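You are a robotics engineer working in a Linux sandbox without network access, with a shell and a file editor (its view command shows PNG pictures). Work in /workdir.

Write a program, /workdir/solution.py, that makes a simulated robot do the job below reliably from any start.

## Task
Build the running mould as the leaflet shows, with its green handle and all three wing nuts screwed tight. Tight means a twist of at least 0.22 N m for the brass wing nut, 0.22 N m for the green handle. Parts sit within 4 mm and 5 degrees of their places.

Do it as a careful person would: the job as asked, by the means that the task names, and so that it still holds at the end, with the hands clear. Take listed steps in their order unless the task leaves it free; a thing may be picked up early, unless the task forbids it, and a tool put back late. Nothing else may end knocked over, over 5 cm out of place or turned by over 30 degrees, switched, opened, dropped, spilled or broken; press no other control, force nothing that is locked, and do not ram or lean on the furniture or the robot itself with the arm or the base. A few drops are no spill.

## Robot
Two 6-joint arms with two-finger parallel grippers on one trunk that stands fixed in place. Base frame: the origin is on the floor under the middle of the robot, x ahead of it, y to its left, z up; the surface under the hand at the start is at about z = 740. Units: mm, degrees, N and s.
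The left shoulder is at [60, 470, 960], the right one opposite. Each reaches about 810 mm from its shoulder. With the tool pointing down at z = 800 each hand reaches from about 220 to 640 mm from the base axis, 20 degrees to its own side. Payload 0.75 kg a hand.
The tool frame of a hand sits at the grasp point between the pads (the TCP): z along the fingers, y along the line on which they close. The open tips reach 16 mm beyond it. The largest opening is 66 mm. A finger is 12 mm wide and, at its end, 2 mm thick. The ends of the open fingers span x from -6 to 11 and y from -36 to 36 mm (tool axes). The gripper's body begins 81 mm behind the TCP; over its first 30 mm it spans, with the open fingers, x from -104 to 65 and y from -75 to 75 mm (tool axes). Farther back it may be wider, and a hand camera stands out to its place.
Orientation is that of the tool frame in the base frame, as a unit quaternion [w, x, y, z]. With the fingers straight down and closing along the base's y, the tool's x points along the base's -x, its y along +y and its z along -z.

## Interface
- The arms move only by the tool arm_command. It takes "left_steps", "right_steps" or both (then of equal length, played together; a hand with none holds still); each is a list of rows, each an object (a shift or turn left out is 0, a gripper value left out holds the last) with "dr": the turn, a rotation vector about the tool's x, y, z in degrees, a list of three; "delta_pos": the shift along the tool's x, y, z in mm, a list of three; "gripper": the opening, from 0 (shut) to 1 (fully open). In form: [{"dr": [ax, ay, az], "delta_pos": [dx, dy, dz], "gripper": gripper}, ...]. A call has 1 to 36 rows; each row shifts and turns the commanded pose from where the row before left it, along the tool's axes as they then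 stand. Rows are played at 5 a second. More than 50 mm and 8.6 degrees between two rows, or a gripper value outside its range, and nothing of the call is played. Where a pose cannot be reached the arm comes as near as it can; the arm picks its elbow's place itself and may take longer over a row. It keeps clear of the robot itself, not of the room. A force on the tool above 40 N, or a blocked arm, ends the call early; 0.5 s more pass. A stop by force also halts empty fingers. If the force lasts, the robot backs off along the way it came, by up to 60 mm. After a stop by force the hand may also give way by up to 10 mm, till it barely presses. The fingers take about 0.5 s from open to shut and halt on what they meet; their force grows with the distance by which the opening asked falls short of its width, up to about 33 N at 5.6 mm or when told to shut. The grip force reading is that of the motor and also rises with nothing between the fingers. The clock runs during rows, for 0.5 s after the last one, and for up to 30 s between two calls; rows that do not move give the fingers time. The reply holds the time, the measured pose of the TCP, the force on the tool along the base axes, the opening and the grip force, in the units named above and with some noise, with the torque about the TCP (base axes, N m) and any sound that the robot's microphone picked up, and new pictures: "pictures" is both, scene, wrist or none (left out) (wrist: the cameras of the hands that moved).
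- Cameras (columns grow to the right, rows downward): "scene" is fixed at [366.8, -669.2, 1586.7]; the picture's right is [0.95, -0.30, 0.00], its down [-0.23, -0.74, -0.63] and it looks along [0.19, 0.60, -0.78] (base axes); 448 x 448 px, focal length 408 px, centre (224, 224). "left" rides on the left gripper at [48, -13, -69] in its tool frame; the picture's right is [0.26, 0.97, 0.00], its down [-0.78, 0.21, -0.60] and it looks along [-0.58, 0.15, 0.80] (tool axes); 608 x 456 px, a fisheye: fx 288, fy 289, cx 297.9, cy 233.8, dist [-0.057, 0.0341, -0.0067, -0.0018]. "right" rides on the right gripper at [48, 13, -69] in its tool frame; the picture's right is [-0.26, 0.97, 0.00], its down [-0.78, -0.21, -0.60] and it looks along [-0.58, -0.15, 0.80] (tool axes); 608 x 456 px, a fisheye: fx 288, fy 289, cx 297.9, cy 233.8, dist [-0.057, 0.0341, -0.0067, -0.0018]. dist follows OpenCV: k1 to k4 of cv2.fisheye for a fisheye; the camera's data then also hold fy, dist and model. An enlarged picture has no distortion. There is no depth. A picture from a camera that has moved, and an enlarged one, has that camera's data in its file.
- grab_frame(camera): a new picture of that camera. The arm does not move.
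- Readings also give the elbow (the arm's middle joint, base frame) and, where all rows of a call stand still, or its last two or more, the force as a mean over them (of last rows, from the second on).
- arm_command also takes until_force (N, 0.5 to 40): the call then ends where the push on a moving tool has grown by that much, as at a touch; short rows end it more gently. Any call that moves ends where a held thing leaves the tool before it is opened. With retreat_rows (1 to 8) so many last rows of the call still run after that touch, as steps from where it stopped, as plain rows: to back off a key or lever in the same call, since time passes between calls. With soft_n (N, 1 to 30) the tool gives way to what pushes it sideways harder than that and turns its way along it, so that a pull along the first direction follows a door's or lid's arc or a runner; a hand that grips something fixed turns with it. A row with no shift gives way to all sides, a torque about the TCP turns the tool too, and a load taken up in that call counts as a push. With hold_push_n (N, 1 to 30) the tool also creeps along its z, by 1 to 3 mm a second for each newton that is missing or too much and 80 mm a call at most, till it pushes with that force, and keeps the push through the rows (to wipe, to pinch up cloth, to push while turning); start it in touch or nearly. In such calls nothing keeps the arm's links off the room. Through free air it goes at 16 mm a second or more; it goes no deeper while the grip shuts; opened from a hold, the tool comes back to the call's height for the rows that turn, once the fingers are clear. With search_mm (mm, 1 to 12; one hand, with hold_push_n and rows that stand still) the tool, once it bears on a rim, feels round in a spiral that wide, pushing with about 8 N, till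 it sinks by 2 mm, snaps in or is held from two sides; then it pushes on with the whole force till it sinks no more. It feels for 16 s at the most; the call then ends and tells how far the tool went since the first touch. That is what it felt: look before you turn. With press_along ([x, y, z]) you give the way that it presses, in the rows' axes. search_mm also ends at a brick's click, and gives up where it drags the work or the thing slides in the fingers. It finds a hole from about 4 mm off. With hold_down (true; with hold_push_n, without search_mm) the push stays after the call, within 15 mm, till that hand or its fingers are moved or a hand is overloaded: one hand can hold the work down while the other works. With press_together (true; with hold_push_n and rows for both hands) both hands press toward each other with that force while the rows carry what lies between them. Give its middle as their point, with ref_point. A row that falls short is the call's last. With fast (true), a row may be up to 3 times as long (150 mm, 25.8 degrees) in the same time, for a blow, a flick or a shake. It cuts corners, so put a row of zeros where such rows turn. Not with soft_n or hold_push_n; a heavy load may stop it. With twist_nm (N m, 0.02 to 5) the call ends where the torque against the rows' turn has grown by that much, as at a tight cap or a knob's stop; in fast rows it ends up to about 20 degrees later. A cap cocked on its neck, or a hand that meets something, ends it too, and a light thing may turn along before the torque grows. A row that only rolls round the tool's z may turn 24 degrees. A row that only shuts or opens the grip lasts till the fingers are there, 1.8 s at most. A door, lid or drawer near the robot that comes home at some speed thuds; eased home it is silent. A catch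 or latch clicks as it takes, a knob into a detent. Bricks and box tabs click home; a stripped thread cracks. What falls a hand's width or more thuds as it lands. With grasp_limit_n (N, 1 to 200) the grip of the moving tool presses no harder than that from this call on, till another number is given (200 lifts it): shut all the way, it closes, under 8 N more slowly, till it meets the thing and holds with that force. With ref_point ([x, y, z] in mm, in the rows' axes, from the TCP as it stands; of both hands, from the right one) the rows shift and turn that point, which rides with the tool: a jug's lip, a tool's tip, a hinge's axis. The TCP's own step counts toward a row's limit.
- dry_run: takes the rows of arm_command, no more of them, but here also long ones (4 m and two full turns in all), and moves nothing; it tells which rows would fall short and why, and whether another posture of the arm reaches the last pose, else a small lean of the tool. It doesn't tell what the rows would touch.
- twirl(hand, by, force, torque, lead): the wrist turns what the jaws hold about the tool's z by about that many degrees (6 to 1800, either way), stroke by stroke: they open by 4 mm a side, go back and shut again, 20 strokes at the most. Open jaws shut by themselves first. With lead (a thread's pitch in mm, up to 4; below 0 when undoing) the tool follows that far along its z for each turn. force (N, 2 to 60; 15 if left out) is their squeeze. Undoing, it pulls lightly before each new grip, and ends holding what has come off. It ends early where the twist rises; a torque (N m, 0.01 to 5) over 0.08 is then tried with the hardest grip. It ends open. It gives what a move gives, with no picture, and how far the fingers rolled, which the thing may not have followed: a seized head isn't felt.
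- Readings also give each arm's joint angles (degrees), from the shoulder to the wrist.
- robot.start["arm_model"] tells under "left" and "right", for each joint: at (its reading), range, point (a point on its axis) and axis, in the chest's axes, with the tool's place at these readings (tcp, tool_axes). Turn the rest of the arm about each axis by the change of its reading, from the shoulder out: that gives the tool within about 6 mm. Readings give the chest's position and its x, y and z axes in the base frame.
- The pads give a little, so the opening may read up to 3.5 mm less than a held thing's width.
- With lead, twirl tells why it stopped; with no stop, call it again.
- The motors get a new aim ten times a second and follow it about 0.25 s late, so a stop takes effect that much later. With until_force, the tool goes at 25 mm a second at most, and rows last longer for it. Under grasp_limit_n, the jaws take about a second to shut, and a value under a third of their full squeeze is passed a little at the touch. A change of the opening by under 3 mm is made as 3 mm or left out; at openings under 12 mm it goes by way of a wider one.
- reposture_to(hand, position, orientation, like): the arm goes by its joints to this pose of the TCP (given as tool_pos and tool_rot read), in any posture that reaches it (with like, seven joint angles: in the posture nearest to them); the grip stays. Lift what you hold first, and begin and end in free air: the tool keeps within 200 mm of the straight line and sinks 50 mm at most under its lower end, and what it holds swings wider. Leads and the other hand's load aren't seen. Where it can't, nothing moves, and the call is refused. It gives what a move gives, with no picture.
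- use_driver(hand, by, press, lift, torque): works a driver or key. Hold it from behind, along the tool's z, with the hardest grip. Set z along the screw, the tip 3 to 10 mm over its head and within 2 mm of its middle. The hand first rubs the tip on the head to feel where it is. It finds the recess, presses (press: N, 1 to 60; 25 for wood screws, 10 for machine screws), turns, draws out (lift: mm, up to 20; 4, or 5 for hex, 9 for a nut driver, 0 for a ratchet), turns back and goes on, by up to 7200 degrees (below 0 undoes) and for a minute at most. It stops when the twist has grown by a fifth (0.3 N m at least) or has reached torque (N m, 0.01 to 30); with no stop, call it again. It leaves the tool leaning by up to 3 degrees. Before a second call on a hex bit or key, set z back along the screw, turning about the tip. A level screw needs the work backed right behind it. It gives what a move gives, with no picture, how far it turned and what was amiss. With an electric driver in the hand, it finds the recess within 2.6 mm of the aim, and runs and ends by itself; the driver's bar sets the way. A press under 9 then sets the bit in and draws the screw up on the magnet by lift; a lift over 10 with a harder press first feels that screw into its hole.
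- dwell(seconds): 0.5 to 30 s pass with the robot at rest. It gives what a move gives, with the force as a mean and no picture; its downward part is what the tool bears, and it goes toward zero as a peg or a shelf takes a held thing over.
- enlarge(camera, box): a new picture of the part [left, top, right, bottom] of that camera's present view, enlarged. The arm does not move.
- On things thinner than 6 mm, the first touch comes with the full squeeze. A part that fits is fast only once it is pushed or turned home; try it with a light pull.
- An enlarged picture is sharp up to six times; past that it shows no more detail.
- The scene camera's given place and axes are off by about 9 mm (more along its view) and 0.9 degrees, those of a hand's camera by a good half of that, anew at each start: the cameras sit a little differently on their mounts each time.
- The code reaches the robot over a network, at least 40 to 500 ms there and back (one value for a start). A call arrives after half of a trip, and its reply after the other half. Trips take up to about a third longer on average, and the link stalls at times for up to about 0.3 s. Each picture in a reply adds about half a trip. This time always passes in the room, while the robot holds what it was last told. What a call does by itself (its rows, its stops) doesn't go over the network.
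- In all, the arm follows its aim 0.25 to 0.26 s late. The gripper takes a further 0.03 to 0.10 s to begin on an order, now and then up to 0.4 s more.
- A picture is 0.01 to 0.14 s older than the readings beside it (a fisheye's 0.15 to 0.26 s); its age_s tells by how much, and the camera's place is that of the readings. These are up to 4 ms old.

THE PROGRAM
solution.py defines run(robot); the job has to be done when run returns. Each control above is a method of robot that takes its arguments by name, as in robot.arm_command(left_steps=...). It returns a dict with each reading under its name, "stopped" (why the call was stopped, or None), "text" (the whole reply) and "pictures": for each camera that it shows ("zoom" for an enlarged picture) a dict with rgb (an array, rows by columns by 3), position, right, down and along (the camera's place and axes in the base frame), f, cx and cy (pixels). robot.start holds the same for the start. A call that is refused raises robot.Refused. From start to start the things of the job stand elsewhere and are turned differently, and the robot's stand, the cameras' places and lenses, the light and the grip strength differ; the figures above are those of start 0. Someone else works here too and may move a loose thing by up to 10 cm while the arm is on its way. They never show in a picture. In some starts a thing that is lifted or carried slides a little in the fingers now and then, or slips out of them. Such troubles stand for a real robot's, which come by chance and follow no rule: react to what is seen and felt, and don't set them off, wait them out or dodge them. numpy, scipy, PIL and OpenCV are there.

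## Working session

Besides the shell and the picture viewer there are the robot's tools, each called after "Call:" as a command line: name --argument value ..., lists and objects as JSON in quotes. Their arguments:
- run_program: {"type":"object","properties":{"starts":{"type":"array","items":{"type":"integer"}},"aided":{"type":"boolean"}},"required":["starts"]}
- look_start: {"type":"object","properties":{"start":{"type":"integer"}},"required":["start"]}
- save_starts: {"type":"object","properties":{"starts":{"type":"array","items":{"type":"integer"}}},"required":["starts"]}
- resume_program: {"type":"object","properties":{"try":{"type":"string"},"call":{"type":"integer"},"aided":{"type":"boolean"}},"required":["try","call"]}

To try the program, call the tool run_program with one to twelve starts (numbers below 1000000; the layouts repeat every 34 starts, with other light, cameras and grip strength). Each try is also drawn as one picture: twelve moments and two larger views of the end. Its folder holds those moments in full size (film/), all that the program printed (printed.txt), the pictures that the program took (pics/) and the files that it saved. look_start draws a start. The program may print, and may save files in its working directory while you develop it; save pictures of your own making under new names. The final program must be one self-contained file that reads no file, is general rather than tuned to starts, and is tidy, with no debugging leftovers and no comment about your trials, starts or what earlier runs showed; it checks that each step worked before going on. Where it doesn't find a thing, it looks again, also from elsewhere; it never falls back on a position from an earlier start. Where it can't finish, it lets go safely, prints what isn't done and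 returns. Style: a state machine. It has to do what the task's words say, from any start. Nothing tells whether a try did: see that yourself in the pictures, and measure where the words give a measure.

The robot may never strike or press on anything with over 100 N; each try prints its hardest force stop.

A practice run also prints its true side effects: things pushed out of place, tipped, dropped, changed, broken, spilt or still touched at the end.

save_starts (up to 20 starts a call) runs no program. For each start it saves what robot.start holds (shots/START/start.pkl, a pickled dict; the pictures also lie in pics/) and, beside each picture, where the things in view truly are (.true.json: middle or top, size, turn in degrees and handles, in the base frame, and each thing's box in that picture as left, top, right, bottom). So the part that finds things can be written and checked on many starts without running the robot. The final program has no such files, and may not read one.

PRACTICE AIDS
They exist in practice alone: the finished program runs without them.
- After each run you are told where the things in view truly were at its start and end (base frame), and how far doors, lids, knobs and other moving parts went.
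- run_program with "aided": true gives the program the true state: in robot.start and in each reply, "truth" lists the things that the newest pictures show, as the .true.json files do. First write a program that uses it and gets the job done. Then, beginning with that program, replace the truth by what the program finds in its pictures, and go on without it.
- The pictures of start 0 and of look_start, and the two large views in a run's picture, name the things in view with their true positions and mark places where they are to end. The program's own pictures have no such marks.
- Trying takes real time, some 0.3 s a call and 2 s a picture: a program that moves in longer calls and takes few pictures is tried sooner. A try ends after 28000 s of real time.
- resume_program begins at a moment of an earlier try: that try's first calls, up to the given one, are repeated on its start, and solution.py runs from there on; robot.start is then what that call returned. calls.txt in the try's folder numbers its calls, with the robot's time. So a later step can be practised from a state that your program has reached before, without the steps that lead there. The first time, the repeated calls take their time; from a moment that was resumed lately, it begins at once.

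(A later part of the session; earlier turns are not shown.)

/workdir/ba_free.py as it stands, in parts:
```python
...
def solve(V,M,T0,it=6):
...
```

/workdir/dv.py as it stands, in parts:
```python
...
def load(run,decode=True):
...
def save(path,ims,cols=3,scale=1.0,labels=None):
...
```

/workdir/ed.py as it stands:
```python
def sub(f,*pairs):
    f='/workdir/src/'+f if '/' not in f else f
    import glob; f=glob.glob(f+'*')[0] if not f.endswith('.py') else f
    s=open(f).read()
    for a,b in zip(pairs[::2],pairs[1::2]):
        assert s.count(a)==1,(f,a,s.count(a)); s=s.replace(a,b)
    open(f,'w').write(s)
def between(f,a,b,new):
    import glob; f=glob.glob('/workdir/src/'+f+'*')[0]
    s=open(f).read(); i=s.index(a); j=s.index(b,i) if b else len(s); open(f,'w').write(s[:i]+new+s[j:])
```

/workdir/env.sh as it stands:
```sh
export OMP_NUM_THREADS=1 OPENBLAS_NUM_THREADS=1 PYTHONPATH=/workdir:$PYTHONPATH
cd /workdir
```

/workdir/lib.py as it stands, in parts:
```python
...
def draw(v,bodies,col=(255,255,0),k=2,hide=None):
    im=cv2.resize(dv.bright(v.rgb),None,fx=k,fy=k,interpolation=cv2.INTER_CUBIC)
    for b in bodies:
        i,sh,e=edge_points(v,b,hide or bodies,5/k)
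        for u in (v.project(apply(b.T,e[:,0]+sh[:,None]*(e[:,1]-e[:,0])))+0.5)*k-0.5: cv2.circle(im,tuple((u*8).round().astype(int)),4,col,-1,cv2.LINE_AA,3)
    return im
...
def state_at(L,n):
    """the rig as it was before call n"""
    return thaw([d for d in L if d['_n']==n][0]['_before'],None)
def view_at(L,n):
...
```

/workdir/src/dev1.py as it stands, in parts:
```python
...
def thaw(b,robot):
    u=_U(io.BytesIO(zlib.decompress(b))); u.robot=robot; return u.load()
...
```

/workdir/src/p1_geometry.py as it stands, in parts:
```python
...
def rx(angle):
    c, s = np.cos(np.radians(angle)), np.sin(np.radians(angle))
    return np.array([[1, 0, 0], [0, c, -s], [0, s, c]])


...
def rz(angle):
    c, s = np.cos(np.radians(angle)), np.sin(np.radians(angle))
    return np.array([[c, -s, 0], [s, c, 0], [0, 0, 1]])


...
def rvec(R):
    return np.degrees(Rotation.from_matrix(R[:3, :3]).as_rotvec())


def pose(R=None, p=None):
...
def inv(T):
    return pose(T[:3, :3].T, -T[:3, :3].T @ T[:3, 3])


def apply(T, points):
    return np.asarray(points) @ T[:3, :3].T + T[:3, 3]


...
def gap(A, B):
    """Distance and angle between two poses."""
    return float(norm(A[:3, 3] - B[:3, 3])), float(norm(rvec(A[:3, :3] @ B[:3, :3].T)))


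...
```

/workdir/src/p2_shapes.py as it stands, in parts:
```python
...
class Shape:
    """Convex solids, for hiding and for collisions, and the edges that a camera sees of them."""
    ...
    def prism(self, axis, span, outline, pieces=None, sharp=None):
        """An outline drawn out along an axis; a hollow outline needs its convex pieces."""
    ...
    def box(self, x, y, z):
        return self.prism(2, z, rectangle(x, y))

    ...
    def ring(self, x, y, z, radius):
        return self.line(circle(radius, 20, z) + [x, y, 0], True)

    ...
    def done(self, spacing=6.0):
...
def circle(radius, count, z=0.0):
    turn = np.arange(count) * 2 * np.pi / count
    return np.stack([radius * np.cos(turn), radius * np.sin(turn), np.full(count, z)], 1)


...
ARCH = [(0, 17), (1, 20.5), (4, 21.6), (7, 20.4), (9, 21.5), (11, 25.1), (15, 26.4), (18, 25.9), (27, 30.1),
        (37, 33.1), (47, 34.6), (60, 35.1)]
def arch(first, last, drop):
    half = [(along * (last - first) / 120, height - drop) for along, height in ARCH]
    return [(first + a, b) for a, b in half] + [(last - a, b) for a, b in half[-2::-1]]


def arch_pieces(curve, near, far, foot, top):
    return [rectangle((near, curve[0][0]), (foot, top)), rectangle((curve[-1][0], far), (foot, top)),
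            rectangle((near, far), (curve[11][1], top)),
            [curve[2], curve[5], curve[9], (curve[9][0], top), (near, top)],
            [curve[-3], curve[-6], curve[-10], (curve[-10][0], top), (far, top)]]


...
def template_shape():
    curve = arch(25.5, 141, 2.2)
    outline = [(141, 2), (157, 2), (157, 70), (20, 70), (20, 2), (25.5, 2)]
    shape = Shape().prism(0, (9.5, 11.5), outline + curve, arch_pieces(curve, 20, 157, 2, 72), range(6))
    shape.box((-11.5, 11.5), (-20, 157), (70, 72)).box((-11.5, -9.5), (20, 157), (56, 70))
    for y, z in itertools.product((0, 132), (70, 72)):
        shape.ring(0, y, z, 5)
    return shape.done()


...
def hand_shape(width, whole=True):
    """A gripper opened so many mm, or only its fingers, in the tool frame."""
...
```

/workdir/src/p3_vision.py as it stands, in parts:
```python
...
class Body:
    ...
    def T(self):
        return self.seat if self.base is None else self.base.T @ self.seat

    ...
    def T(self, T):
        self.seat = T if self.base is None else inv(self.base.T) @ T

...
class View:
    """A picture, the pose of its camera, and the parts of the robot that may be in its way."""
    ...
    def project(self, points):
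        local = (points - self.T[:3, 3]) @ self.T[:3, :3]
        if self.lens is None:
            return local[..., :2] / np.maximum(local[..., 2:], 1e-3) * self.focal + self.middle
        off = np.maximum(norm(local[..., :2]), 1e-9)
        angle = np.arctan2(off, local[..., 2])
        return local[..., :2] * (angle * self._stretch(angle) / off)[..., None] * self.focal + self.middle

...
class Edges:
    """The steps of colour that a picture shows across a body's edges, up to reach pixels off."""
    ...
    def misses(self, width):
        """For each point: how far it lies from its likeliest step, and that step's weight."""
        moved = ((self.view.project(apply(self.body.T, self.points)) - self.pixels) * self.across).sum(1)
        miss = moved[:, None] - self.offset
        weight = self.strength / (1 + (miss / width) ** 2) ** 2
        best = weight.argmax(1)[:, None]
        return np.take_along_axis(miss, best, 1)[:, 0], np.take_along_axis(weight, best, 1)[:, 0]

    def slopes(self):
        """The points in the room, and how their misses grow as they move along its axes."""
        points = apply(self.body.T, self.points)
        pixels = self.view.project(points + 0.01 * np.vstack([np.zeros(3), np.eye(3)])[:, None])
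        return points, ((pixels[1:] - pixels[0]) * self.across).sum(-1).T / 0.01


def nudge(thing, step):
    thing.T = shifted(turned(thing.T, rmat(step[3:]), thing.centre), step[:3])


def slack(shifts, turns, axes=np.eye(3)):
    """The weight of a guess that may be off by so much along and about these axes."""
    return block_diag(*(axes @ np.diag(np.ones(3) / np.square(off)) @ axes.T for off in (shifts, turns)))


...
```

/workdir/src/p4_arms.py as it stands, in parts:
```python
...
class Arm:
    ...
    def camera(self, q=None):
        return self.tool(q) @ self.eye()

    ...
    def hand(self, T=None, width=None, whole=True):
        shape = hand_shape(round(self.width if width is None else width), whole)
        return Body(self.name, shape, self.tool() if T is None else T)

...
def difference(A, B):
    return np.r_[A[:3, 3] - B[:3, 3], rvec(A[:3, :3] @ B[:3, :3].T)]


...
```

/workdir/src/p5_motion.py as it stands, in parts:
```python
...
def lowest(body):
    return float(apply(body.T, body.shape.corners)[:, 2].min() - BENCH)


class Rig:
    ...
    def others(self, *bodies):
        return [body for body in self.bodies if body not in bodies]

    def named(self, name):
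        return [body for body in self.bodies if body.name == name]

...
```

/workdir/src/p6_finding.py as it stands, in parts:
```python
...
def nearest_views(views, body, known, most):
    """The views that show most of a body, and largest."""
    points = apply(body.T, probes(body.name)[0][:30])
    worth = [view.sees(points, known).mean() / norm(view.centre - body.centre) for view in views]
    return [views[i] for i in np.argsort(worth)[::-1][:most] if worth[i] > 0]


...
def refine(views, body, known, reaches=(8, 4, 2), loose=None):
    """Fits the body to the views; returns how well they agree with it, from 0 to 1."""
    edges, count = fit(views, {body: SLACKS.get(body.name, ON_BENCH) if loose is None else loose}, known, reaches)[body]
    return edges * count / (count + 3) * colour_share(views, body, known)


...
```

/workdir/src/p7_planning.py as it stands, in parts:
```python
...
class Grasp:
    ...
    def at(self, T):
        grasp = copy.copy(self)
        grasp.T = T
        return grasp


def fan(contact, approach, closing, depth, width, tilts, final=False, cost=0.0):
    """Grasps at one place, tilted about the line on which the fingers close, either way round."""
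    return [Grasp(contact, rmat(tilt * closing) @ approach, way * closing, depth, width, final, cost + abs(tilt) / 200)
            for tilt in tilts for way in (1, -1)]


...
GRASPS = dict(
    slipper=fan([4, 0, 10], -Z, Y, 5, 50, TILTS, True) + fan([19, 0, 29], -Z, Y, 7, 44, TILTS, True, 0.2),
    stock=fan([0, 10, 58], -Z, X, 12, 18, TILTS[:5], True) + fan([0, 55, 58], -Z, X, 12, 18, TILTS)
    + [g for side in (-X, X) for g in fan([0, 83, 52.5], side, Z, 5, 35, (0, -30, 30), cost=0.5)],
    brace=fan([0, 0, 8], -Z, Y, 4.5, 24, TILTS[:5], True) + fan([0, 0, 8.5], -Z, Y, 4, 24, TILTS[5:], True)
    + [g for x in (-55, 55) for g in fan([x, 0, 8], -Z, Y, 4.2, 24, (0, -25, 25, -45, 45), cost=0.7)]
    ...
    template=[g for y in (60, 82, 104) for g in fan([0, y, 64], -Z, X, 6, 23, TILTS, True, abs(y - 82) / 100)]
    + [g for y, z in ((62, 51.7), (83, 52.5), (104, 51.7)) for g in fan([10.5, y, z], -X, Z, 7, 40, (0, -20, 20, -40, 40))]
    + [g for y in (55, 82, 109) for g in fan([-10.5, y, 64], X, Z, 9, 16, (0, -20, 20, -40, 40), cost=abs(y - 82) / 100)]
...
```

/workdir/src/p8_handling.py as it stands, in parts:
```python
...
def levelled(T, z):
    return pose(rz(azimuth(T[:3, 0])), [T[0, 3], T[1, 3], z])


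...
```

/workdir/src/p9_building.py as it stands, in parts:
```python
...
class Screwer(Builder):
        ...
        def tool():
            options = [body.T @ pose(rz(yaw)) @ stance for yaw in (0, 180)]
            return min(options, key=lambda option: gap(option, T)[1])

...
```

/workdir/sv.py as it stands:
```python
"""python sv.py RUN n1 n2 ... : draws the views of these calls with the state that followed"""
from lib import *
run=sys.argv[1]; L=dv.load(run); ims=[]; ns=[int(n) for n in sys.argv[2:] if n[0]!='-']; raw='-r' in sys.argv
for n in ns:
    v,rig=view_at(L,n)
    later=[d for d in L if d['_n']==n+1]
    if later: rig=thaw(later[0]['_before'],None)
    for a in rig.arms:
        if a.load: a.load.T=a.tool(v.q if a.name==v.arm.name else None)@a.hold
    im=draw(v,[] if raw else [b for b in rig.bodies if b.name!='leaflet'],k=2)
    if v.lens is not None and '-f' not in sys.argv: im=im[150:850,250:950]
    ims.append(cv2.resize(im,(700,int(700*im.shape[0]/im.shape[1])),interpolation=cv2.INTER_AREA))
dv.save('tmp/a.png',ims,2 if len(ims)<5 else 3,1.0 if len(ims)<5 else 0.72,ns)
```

View /workdir/tmp/a.png

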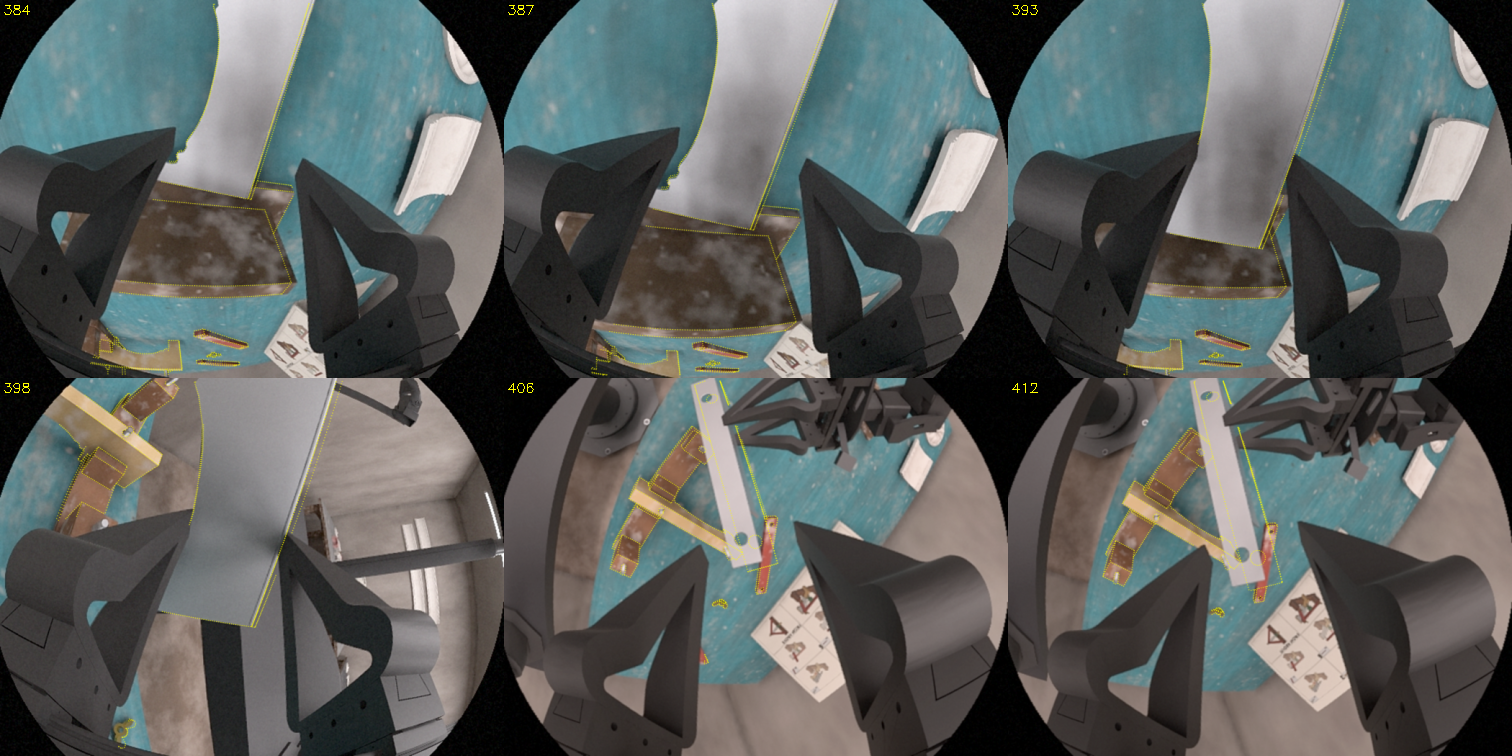

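```bash
. /workdir/env.sh; cat > tmp/t9.py <<'E'
from lib import *
L=dv.load('036_start3'); ims=[]
v1,r1=view_at(L,398); v2,r2=view_at(L,406); v3,r3=view_at(L,412)
g=r2.arms[0]; b=g.load; K=r2.others(b); tool=g.tool()
print('hold',inv(g.hold)[:3,3],rvec(inv(g.hold)),'nominal',[ (x.T[:3,3],rvec(x.T)) for x in GRASPS['template'] if gap(x.T,inv(g.hold))[1]<12 and gap(x.T,inv(g.hold))[0]<15])
for dz in (0,4,8,12):
    t=b.at(tool@pose(None,dz*Z)@g.hold); s=refine([v2],t,K,loose=slack(3,3)); t1=b.at(r1.arms[0].tool(v1.q)@pose(None,dz*Z)@g.hold); s1=refine([v1],t1,K,loose=slack([3,1,3],[2,6,2],tool[:3,:3]))
    print(dz,'taker',round(s,2),difference(inv(tool)@t.T,g.hold),'giver',round(s1,2),difference(inv(r1.arms[0].tool(v1.q))@t1.T,g.hold))
t=b.at(tool@pose(None,10*Z)@g.hold); print(refine([v2,v3],t,K,loose=slack(3,3)),difference(inv(tool)@t.T,g.hold))
im=draw(v2,[t],k=3); P=apply(tool,hand_shape(40,False).skin)
for u in (v2.project(P)+.5)*3: cv2.circle(im,tuple(u.astype(int)),1,(255,0,0),-1)
ims.append(im[:800,600:1500])
t1=b.at(r1.arms[0].tool(v1.q)@inv(tool)@t.T); ims.append(draw(v1,[t1],k=3)[100:900,500:1400])
dv.save('tmp/a.png',ims,2,0.8,['taker','giver'])
E
python tmp/t9.py
```

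```text
hold [ 18.29 107.15  51.03] [ 66.09 -71.42 -69.52] nominal [(array([ 19.5, 107. ,  51.7]), array([ 69.28, -69.28, -69.28]))]
0 taker 0.2 [-0.85  1.9  -1.11  1.68  1.36 -0.16] giver 0.63 [ 0.01  0.    0.03 -0.04 -0.    0.  ]
4 taker 0.26 [-0.13  1.78  7.06 -2.17 -0.   -0.01] giver 0.64 [-1.18  0.25  3.67  0.26 -0.98  0.42]
8 taker 0.63 [-1.8  -0.07  8.8   0.76 -2.27  0.  ] giver 0.7 [-1.24  0.01  6.4  -0.65 -0.64  0.46]
12 taker 0.83 [-1.98 -1.23 16.47 -5.31 -2.04 -0.13] giver 0.69 [-1.8   0.39  7.89 -1.11 -1.3   0.67]
0.865056848352238 [-3.55 -0.9  16.39 -5.14 -2.05  0.62]
```

View /workdir/tmp/a.png

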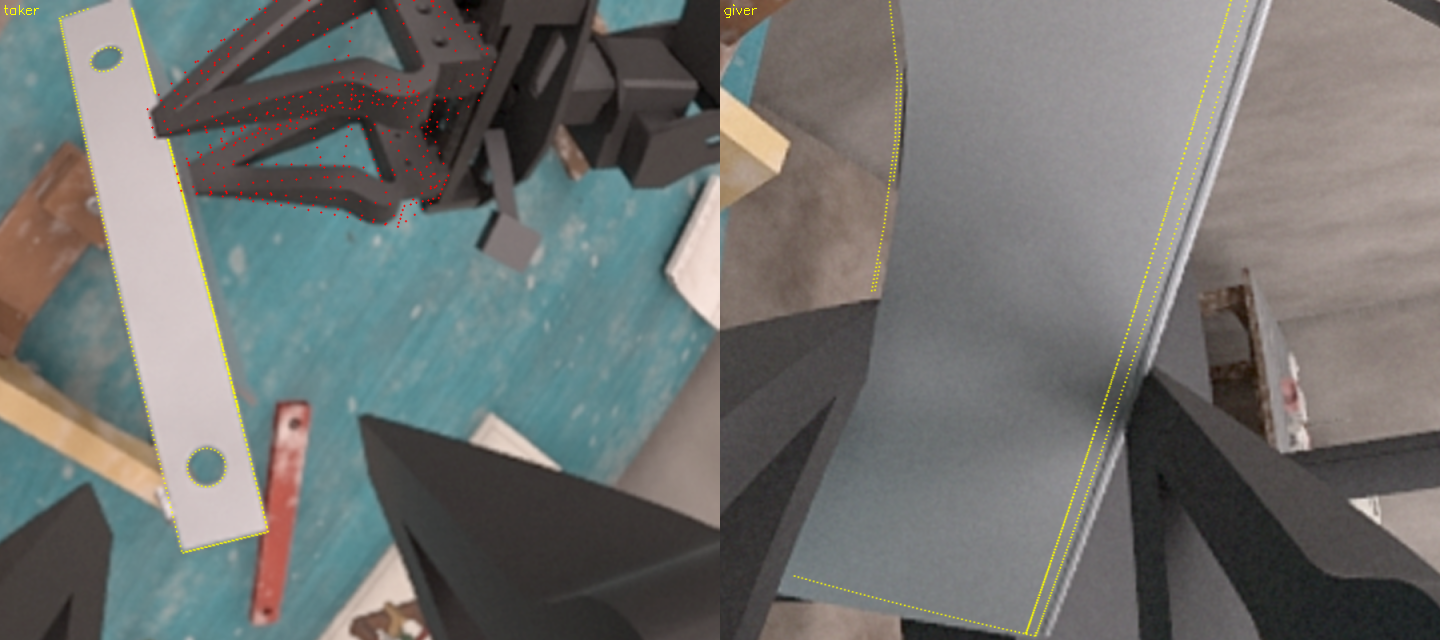

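```bash
. /workdir/env.sh; cat > tmp/t9.py <<'E'
from lib import *
L=dv.load('036_start3'); ims=[]
v1,r1=view_at(L,398); v2,r2=view_at(L,406); v3,r3=view_at(L,412)
g=r2.arms[0]; b=g.load; K=r2.others(b); tool=g.tool(); nom=[x for x in GRASPS['template'] if gap(x.T,inv(g.hold))[1]<12 and gap(x.T,inv(g.hold))[0]<15][0]
def rel(T): D=inv(tool)@T@nom.T; return np.r_[D[:3,3],rvec(D)]
print('believed',rel(b.T))
best=None
for dz,roll in itertools.product((0,4,8),(0,-5,-10)):
    t=b.at(tool@pose(rx(roll),dz*Z)@inv(nom.T)); s=refine([v1,v2,v3],t,K,loose=slack(5,5))
    print(dz,roll,round(s,2),rel(t.T),[round(refine([v],b.at(t.T),K,(2,),loose=slack(.01,.01)),2) for v in (v1,v2,v3)])
    if best is None or s>best[0]: best=s,t
t=best[1]
dv.save('tmp/a.png',[draw(v2,[t],k=3)[:800,600:1500],draw(v1,[t],k=3)[100:900,500:1400]],2,0.7,['taker','giver'])
v0,r0=view_at(L,387); r=state_at(L,388); b0=r.named('template')[0]; print('lying',rvec(levelled(b0.T@pose(rz(90)),0)[:3,:3].T@b0.T[:3,:3]),b0.T[2,:3],lowest(b0),b0.centre)
r=state_at(L,392); a=r.arms[0]; D=a.hold@nom.T; print('at take',D[:3,3],rvec(D))
E
python tmp/t9.py
```

```text
believed [ 0.13  0.68 -1.21  0.68  2.17 -2.25]
0 0 0.28 [-2.66  0.33  2.33  2.52  1.74 -1.21] [0.51, 0.2, 0.18]
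0 -5 0.19 [-0.96 -0.18  0.02 -0.03  1.47 -0.98] [0.47, 0.08, 0.09]
0 -10 0.17 [ 0.22 -0.38 -1.71 -2.87  0.74 -1.6 ] [0.53, 0.06, 0.06]
4 0 0.68 [-3.57  0.11  4.33  1.48  0.03 -1.15] [0.65, 0.68, 0.68]
4 -5 0.56 [-3.47  0.93  4.2   1.57  0.1  -0.2 ] [0.37, 0.65, 0.63]
4 -10 0.56 [-3.47  1.39  4.21  1.4   0.07 -0.55] [0.38, 0.64, 0.63]
8 0 0.72 [-2.67 -0.66  6.26 -4.52  0.04 -1.17] [0.56, 0.81, 0.8]
8 -5 0.66 [-3.27 -0.54  6.26 -4.53  0.06 -0.52] [0.38, 0.84, 0.79]
8 -10 0.62 [-3.35 -0.2   6.23 -4.53  0.07 -0.  ] [0.33, 0.81, 0.76]
lying [-60.27 -60.46 -74.65] [0.98 0.   0.21] 3.8413023996890843 [619.98 414.01 751.26]
at take [0.42 0.   0.7 ] [0.   0.02 0.  ]
```

View /workdir/tmp/a.png

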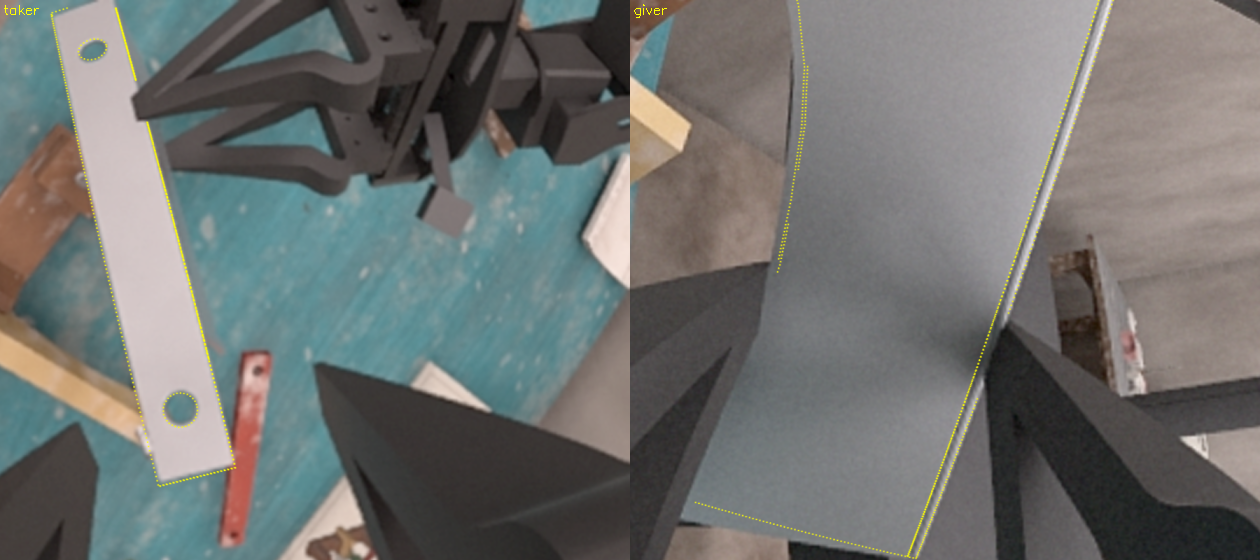

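```bash
. /workdir/env.sh; cat dimfit.py | head -60; python - <<'E'
from lib import *
L=dv.load('036_start3',False); print([t for t in L[384]['truth'] if 'templ' in t['name']][:1])
E
grep -v "feed" runs/036_start8/printed.txt | cut -c1-130 | grep -A16 -m1 "== TEMPLATE"
```

```text
exec(open('/workdir/dims.py').read().replace("__name__=='__main__'","0"))
cal=pickle.load(open('tmp/cal.pkl','rb'))
from scipy.spatial import cKDTree
def allpts(s): return np.vstack([s.edges.reshape(-1,3)]+s.lathes)
def dimfit(V,B,loose,p,keys,reaches,slack=3.0):
    p00=dict(p)
    things=list(loose); start=[(t.centre.copy(),t.T[:3,:3].copy()) for t in things]
    slot={t:slice(6*i,6*i+6) for i,t in enumerate(things)}; n=6*len(things)
    prior=np.r_[np.concatenate([np.asarray(loose[t],float)**-2 for t in things]),np.full(len(keys),slack**-2.)]
    for reach in reaches:
        S=shapes(p)
        for b in B: b.shape=S[b.name]
        S2=[shapes({**p,k:p[k]+0.01},False) for k in keys]
        found=[e for e in (Edges(v,b,B,reach,4) for v in V for b in B if b in loose) if len(e.points)]
        for e in found:
            eye=apply(inv(e.body.T),e.view.centre)
            A=allpts(e.body.shape); ends=e.body.shape.contours(eye)[e.index]; ids=cKDTree(A).query(ends)[1]
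            def pts(s):
                c=allpts(s)[ids]; return c[:,0]+e.share[:,None]*(c[:,1]-c[:,0])
            e.D=np.nan_to_num(np.array([(pts(s[e.body.name])-e.points)/0.01 for s in S2]).reshape(len(keys),len(e.points),3))
        for width in (0.7*reach,0.45*reach,0.35*reach):
            drift=np.r_[np.concatenate([np.r_[t.centre-c,rvec(t.T[:3,:3]@R.T)] for t,(c,R) in zip(things,start)]),[p[k]-p00[k] for k in keys]]
            H,g=np.diag(prior),prior*drift
            for e in found:
                miss,w=e.misses(width); P,sl=e.slopes(); J=np.zeros((len(miss),len(prior)))
                for t,sg in ((e.body,1),(e.view,-1)):
                    if t in slot: J[:,slot[t]]=sg*np.hstack([sl,np.radians(np.cross(P-t.centre,sl))])
                J[:,n:]=((e.D@e.body.T[:3,:3].T)*sl).sum(-1).T
                w=w/(0.7+0.3*reach)**2; H=H+J.T@(J*w[:,None]); g=g+J.T@(w*miss)
            st=-np.linalg.solve(H,g)
            for t in things: nudge(t,st[slot[t]])
            for k,d in zip(keys,st[n:]): p[k]+=d
            for e in found: e.points=e.points+np.tensordot(st[n:],e.D,1)
    sd=np.sqrt(np.diag(np.linalg.inv(H)))[n:]
    print(' '.join(f'{k}={p[k]:.1f}'+(f'(±{s:.1f})' if s>0.25 else '') for k,s in zip(keys,sd)))
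    S=shapes(p)
    for b in B:
        b.shape=S[b.name]
        if b in loose: print(b.name,b.centre,rvec(b.T),np.concatenate([e.misses(1.5)[1] for e in found if e.body is b]).mean().round(2))
FLAT=[10,10,0.02,0.01,0.01,5]; FREE=[10,10,10,10,10,10]
def put(S,n,c,yaw): return Body(n,S[n],pose(rz(yaw),np.array([c[0],c[1],740])-rz(yaw)@(S[n].centre*[1,1,0])))
[{'name': 'zinc template', 'centre': [625.0, 407.0, 748.0], 'size': [23.0, 177.0, 70.0], 'yaw': 168.0, 'tilt': 79, 'foot_top_z': [729.0, 766.0]}]
[177] == TEMPLATE
[177] template lS(653,328|t2) lA(356,6|t57) rA(356,6|t34) rG(394,39|t30)
[181] confirm template 0.67 [ 0.54 -0.37  3.48 -2.06 -3.36 -0.3 ]
[184] confirm template 0.67 [-0.65  0.16  0.19  0.78  0.47  0.09]
[189] inspect template 0.61 [-1.05 -0.24 -2.57  3.47  1.74  0.15] 15.70
[189] template lA(356,6|t58) rA(356,6|t34) rG(394,39|t30)
[192] inspect template 0.70 [ 0.58  0.25  0.46 -1.34  0.44 -0.14] 15.70
[197] taker sees 0.93 [-2.36  0.87  1.27  0.78  1.44 -0.27]
[203] taker sees 0.91 [ 1.06 -0.88 -1.1  -0.41  0.07 -0.61]
[210] inspect template 0.85 [-1.49 -1.07  0.67  0.95 -1.06  0.05] 22.90
[210] template rG(394,39|t31)
[215] inspect template 0.86 [-0.29 -0.28 -0.45  0.11  0.48  0.17] 22.90
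[215] track 0.70 410 [-0.85 -0.27 -0.02  0.01] stock yaw 0.01
[239] inspect template 0.80 [-0.13 -0.14  0.13  0.03 -0.11 -0.09] 22.90
[239] track 0.69 292 [-0.06 -0.14 -0.21  0.1 ] stock yaw -0.73
[254] inspect template 0.82 [-0.18 -0.09  0.23  0.03 -0.22 -0.1 ] 22.90
[254] track 0.69 328 [-0.14  0.02 -0.21  0.01] stock yaw -0.17
```

```bash
. /workdir/env.sh; cat > tmp/t10.py <<'E'
from lib import *
def make(p):
    half=[(a*(p['last']-p['first'])/120,h-p['drop']+(p['mid'] if i>7 else 0)) for i,(a,h) in enumerate(ARCH)]
    curve=[(p['first']+a,b) for a,b in half]+[(p['last']-a,b) for a,b in half[-2::-1]]
    out=[(p['last'],p['bot']),(p['y1'],p['bot']),(p['y1'],p['rz']),(p['y0'],p['rz']),(p['y0'],p['bot']),(p['first'],p['bot'])]
    s=Shape().prism(0,(p['xi'],p['xo']),out+curve,arch_pieces(curve,p['y0'],p['y1'],p['bot'],72),range(6))
    s.box((-11.5,p['rx']),(-20,157),(p['rz'],72)).box((-11.5,p['li']),(p['ly0'],p['ly1']),(p['lz'],p['rz']))
    for y,z in itertools.product((p['h0'],p['h1']),(p['rz'],72)): s.ring(p['hx'],y,z,p['hr'])
    return s.done(40)
p=dict(first=25.5,last=141,drop=2.2,mid=0,bot=2,y0=20,y1=157,rz=70,xi=9.5,xo=11.5,rx=11.5,li=-9.5,ly0=20,ly1=157,lz=56,h0=0,h1=132,hx=0,hr=5); p0=dict(p); keys=list(p)
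G=[]
def group(L,ns,survey=False,adj=None):
    vs=[view_at(L,n) for n in ns]; r=state_at(L,ns[-1]+1); b=r.named('template')[0]; K=r.others(b); V=[v for v,_ in vs]
    if survey:
        S=[]
        for d in L[:72]:
            if d['_name']=='grab_frame':
                q=[a for a in thaw(d['_before'],None).arms if a.name==d['_kw']['camera']][0].q; a=[a for a in r.arms if a.name==d['_kw']['camera']][0]
                S.append(View(d['pictures'][a.name],a.camera(q),[a.hand(a.tool(q),66,False)]))
        K=state_at(L,73).others(); K=[k for k in K if k.name!='template']
        V+=nearest_views(S,b,K,4)
    T=b.T
    if adj: T=r.arms[0].tool()@pose(rx(-4),[-2,0,7])@r.arms[0].hold
    G.append((V,b.at(T),K))
L=dv.load('036_start3'); group(L,[384,387],1); group(L,[398,406,412],0,1)
L=dv.load('036_start8'); group(L,[181,184],1); group(L,[192,197,203])
L=dv.load('036_start0'); group(L,[928,932],1); del L
n=6*len(G)
for reach in (8,6,4,3,2,2):
    S=make(p); S2=[make({**p,k:p[k]+0.01}) for k in keys]; found=[]
    for i,(V,b,K) in enumerate(G):
        b.shape=S
        for v in V:
            e=Edges(v,b,[b]+K,reach,3); e.i=i
            if len(e.points):
                pts=lambda s:s.edges[e.index,0]+e.share[:,None]*(s.edges[e.index,1]-s.edges[e.index,0])
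                e.D=np.array([(pts(s)-e.points)/0.01 for s in S2]); found.append(e)
    for width in (0.7*reach,0.45*reach,0.35*reach):
        pr=np.r_[np.full(n,1/25.),np.full(len(keys),1/2.)]; H=np.diag(pr); g=pr*np.r_[np.zeros(n),[p[k]-p0[k] for k in keys]]
        for e in found:
            miss,w=e.misses(width); P,sl=e.slopes(); J=np.zeros((len(miss),len(pr)))
            J[:,6*e.i:6*e.i+6]=np.hstack([sl,np.radians(np.cross(P-e.body.centre,sl))]); J[:,n:]=((e.D@e.body.T[:3,:3].T)*sl).sum(-1).T
            w=w/(0.7+0.3*reach)**2; H=H+J.T@(J*w[:,None]); g=g+J.T@(w*miss)
        st=-np.linalg.solve(H,g)
        for i,(V,b,K) in enumerate(G): nudge(b,st[6*i:6*i+6])
        for k,d in zip(keys,st[n:]): p[k]+=d
        for e in found: e.points=e.points+np.tensordot(st[n:],e.D,1)
sd=np.sqrt(np.diag(np.linalg.inv(H)))[n:]
print(' '.join(f'{k}={p[k]:.1f}'+(f'(±{s:.1f})' if s>0.2 else '') for k,s in zip(keys,sd)))
S=make(p)
for i,(V,b,K) in enumerate(G): b.shape=S; print([e.misses(1.5)[1].mean().round(2).item() for e in found if e.i==i],round(lowest(b),1))
ims=[draw(G[0][0][1],[G[0][1]],k=3)[:700,500:1300],draw(G[1][0][0],[G[1][1]],k=3)[200:900,500:1300],draw(G[2][0][1],[G[2][1]],k=3)[200:900,500:1300],draw(G[3][0][0],[G[3][1]],k=3)[200:900,500:1300]]
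dv.save('tmp/a.png',ims,2,0.85,list('abcd'))
E
python tmp/t10.py
```

```text
first=22.6(±0.2) last=141.5(±0.2) drop=3.6 mid=-0.3 bot=1.2(±0.4) y0=19.6 y1=157.7 rz=69.9 xi=11.2 xo=11.2 rx=11.3 li=-9.1(±0.4) ly0=20.4(±0.2) ly1=157.2(±0.3) lz=56.2 h0=0.6 h1=132.5 hx=-0.1 hr=4.9
[0.46, 0.47, 0.54, 0.62, 0.55, 0.54] 0.2
[0.43, 0.92, 0.89] 124.6
[0.78, 0.77, 0.63, 0.68, 0.49, 0.71] -2.0
[0.8, 0.87, 0.88] 129.9
[0.89, 0.9, 0.81, 0.73, 0.84, 0.85] 13.1
```

View /workdir/tmp/a.png

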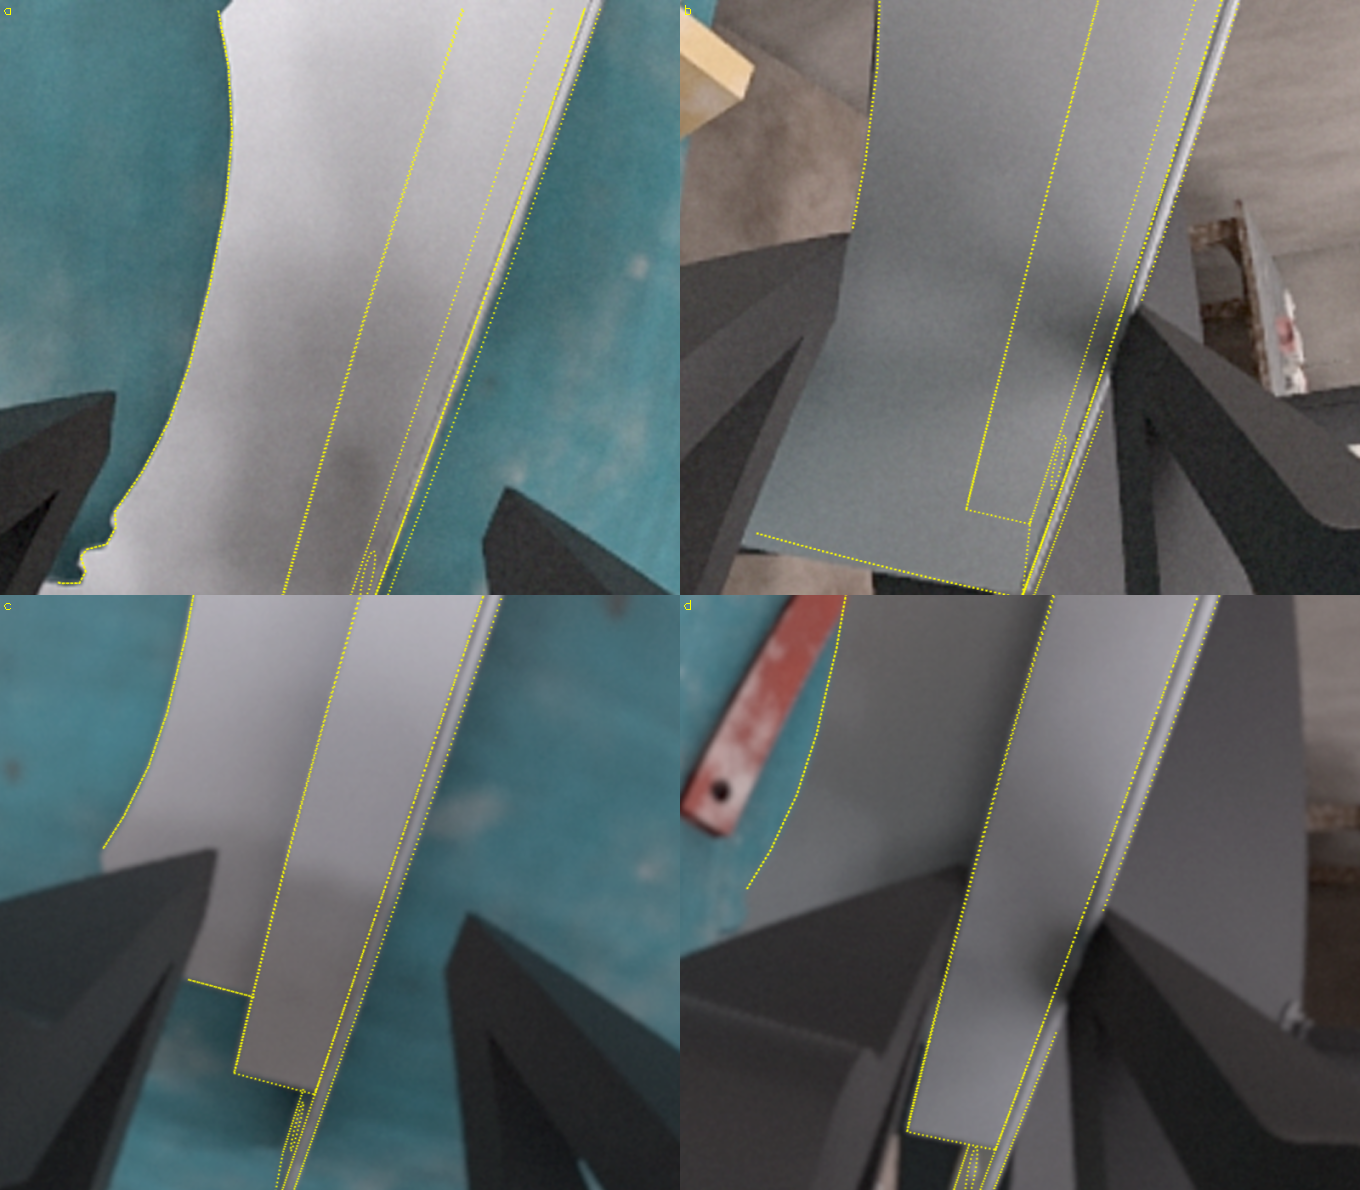

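```bash
. /workdir/env.sh; sed -i "s/p0=dict(p); keys=list(p)/p.update(first=22.6,last=141.5,drop=3.6); p0=dict(p); keys=['first','last','drop','mid','bot','y0','y1','lz','h0','h1']/" tmp/t10.py; python tmp/t10.py
```

```text
first=23.2(±0.3) last=141.1(±0.2) drop=2.8 mid=-0.4 bot=1.3(±0.3) y0=19.9 y1=157.2 lz=56.3 h0=0.4 h1=132.4
[0.62, 0.63, 0.68, 0.72, 0.73, 0.69] 0.9
[0.87, 0.87, 0.86] 125.9
[0.76, 0.73, 0.63, 0.71, 0.52, 0.68] -1.3
[0.76, 0.92, 0.83] 130.3
[0.91, 0.91, 0.78, 0.76, 0.84, 0.91] 13.0
```

```bash
. /workdir/env.sh; python - <<'E'
from ed import *
sub('p2',"curve = arch(25.5, 141, 2.2)","curve = arch(23.2, 141, 3.1)","(20, 2), (25.5, 2)]","(20, 2), (23.2, 2)]")
sub('p7',"for y, z in ((62, 51.7), (83, 52.5), (104, 51.7)) for g in fan([10.5, y, z], -X, Z, 7, 40,","for y, z in ((63, 50.8), (82, 52), (101, 50.8)) for g in fan([10.5, y, z], -X, Z, 7.5, 41,")
E
awk -F'[][]' '$2>=215 && $2<=345' runs/036_start8/printed.txt | cut -c1-110 | head -56; python sv.py 036_start8 215 239 254 300 -f
```

```text
[215] inspect template 0.86 [-0.29 -0.28 -0.45  0.11  0.48  0.17] 22.90
[215] track 0.70 410 [-0.85 -0.27 -0.02  0.01] stock yaw 0.01
[219] feed [-1.2  0.9 75.7] tip 109.5
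[222] feed [ 0.2  0.8 64.4] tip 109.2
[225] feed [-1.6  0.4 52.8] tip 109.3
[228] feed [-0.6  0.9 50.1] tip 109.1
[231] feed [-1.2  0.3 47.1] tip 109.4
[234] feed [-2.3  1.3 42. ] tip 109.4
[239] inspect template 0.80 [-0.13 -0.14  0.13  0.03 -0.11 -0.09] 22.90
[239] track 0.69 292 [-0.06 -0.14 -0.21  0.1 ] stock yaw -0.73
[242] feed [ 0.3  0.3 37.8] tip 109.5
[245] feed [ 0.6  1.4 33.8] tip 109.5
[248] feed [ 2.1  1.9 33.3] tip 109.1
[251] feed [ 0.4  0.8 32.4] tip 106.0
[254] inspect template 0.82 [-0.18 -0.09  0.23  0.03 -0.22 -0.1 ] 22.90
[254] track 0.69 328 [-0.14  0.02 -0.21  0.01] stock yaw -0.17
[257] feed [-1.2  0.2 29.2] tip 106.0
[260] feed [-0.5  0.4 25.7] tip 106.0
[263] feed [ 0.3  0.6 20.6] [-0.8  0.6 20.4] tip 106.0
[266] feed [ 0.7  1.7 14.8] [-0.6  1.7 14.3] tip 106.1
[269] feed [ 0.4  2.3 13.5] [ 0.7  2.3 14.7] tip 106.4
[272] feed [ 1.4  2.4 13.3] [ 2.3  2.5 14.5] tip 106.6
[275] feed [ 1.6  2.4 13.3] [-0.1  2.5 14.4] tip 106.9
[278] feed [ 2.2  2.4 13.3] [ 2.   2.4 14.2] tip 107.0
[281] inspect template 0.86 [-0.16  0.07  0.27 -0.02 -0.16  0.08] 22.90
[281] track 0.75 416 [-0.02 -0.05 -0.29  0.01] stock yaw 1.74
[284] feed [ 2.2  2.2 13.3] [ 2.1  2.2 13.5] tip 106.6
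[287] feed [ 2.   2.  13.6] [ 1.9  2.  13.6] tip 106.5
[290] inspect template 0.85 [-0.06 -0.02  0.01  0.01  0.04  0.03] 22.90
[290] track 0.66 323 [ 0.06 -0.09 -0.32  0.02] stock yaw 2.84
[293] feed [ 2.3  2.1 13.5] [ 1.3  2.1 13.4] tip 106.2
[296] feed [ 2.3  2.3 13.5] [ 1.3  2.3 13.3] tip 105.4
[299] inspect template 0.85 [-0.15  0.08  0.13 -0.06 -0.15 -0.08] 22.90
[299] track 0.64 386 [ 0.15  0.05 -0.26 -0.02] stock yaw 4.05
[302] feed [ 2.3  2.3 13.5] [ 3.1  2.3 13.1] tip 105.2
[305] feed [ 2.2  2.3 13.8] [ 3.   2.3 13.2] tip 105.1
[308] inspect template 0.83 [-0.44  0.29  0.09 -0.09 -0.11  0.18] 22.90
[308] track 0.68 424 [ 0.01 -0.02 -0.25  0.01] stock yaw 3.70
[311] feed [ 2.3  2.4 13.7] [ 2.3  2.4 13.2] tip 104.6
[314] feed [ 2.1  2.5 13.6] [ 1.7  2.5 13.3] tip 104.2
[317] inspect template 0.85 [-0.17  0.2   0.05 -0.06 -0.07  0.17] 22.90
[317] track 0.66 431 [ 0.1   0.09 -0.29  0.08] stock yaw 3.87
[320] feed [ 2.1  2.7 13.3] [ 0.   2.7 13.3] tip 103.6
[323] feed [ 2.   2.9 12.9] [-0.2  2.9 13.4] tip 102.4
[326] inspect template 0.83 [ 0.34  0.34 -0.07 -0.26 -0.01 -0.44] 22.90
[326] track 0.65 411 [ 0.09  0.23 -0.3  -0.08] stock yaw 4.66
[329] feed [ 2.3  2.8 13. ] [ 4.   2.9 13.2] tip 103.0
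[332] feed [ 2.4  2.8 13.2] [ 4.1  2.8 13.3] tip 103.4
[335] inspect template 0.84 [ 0.09  0.06 -0.03 -0.02  0.01  0.02] 22.70
[335] track 0.69 447 [ 0.11  0.05 -0.32  0.01] stock yaw 4.31
[338] feed [ 2.1  2.7 13.2] [ 1.   2.7 13.3] tip 103.2
[341] feed [ 2.   2.8 13.1] [ 1.   2.8 13.5] tip 103.1
[344] inspect template 0.83 [-0.1  -0.14  0.08  0.11 -0.09  0.12] 22.70
[344] track 0.68 438 [ 0.03  0.13 -0.33 -0.06] stock yaw 4.38Traceback (most recent call last):
  File "/workdir/sv.py", line 5, in <module>
    v,rig=view_at(L,n)
          ~~~~~~~^^^^^
  File "/workdir/lib.py", line 32, in view_at
    d=[d for d in L if d['_n']==n][0]; rig=thaw(d['_before'],None); h=d['_kw']['camera']; arm=[a for a in rig.arms if a.name==h][0]
                                                                      ~~~~~~~~^^^^^^^^^^
KeyError: 'camera'
```

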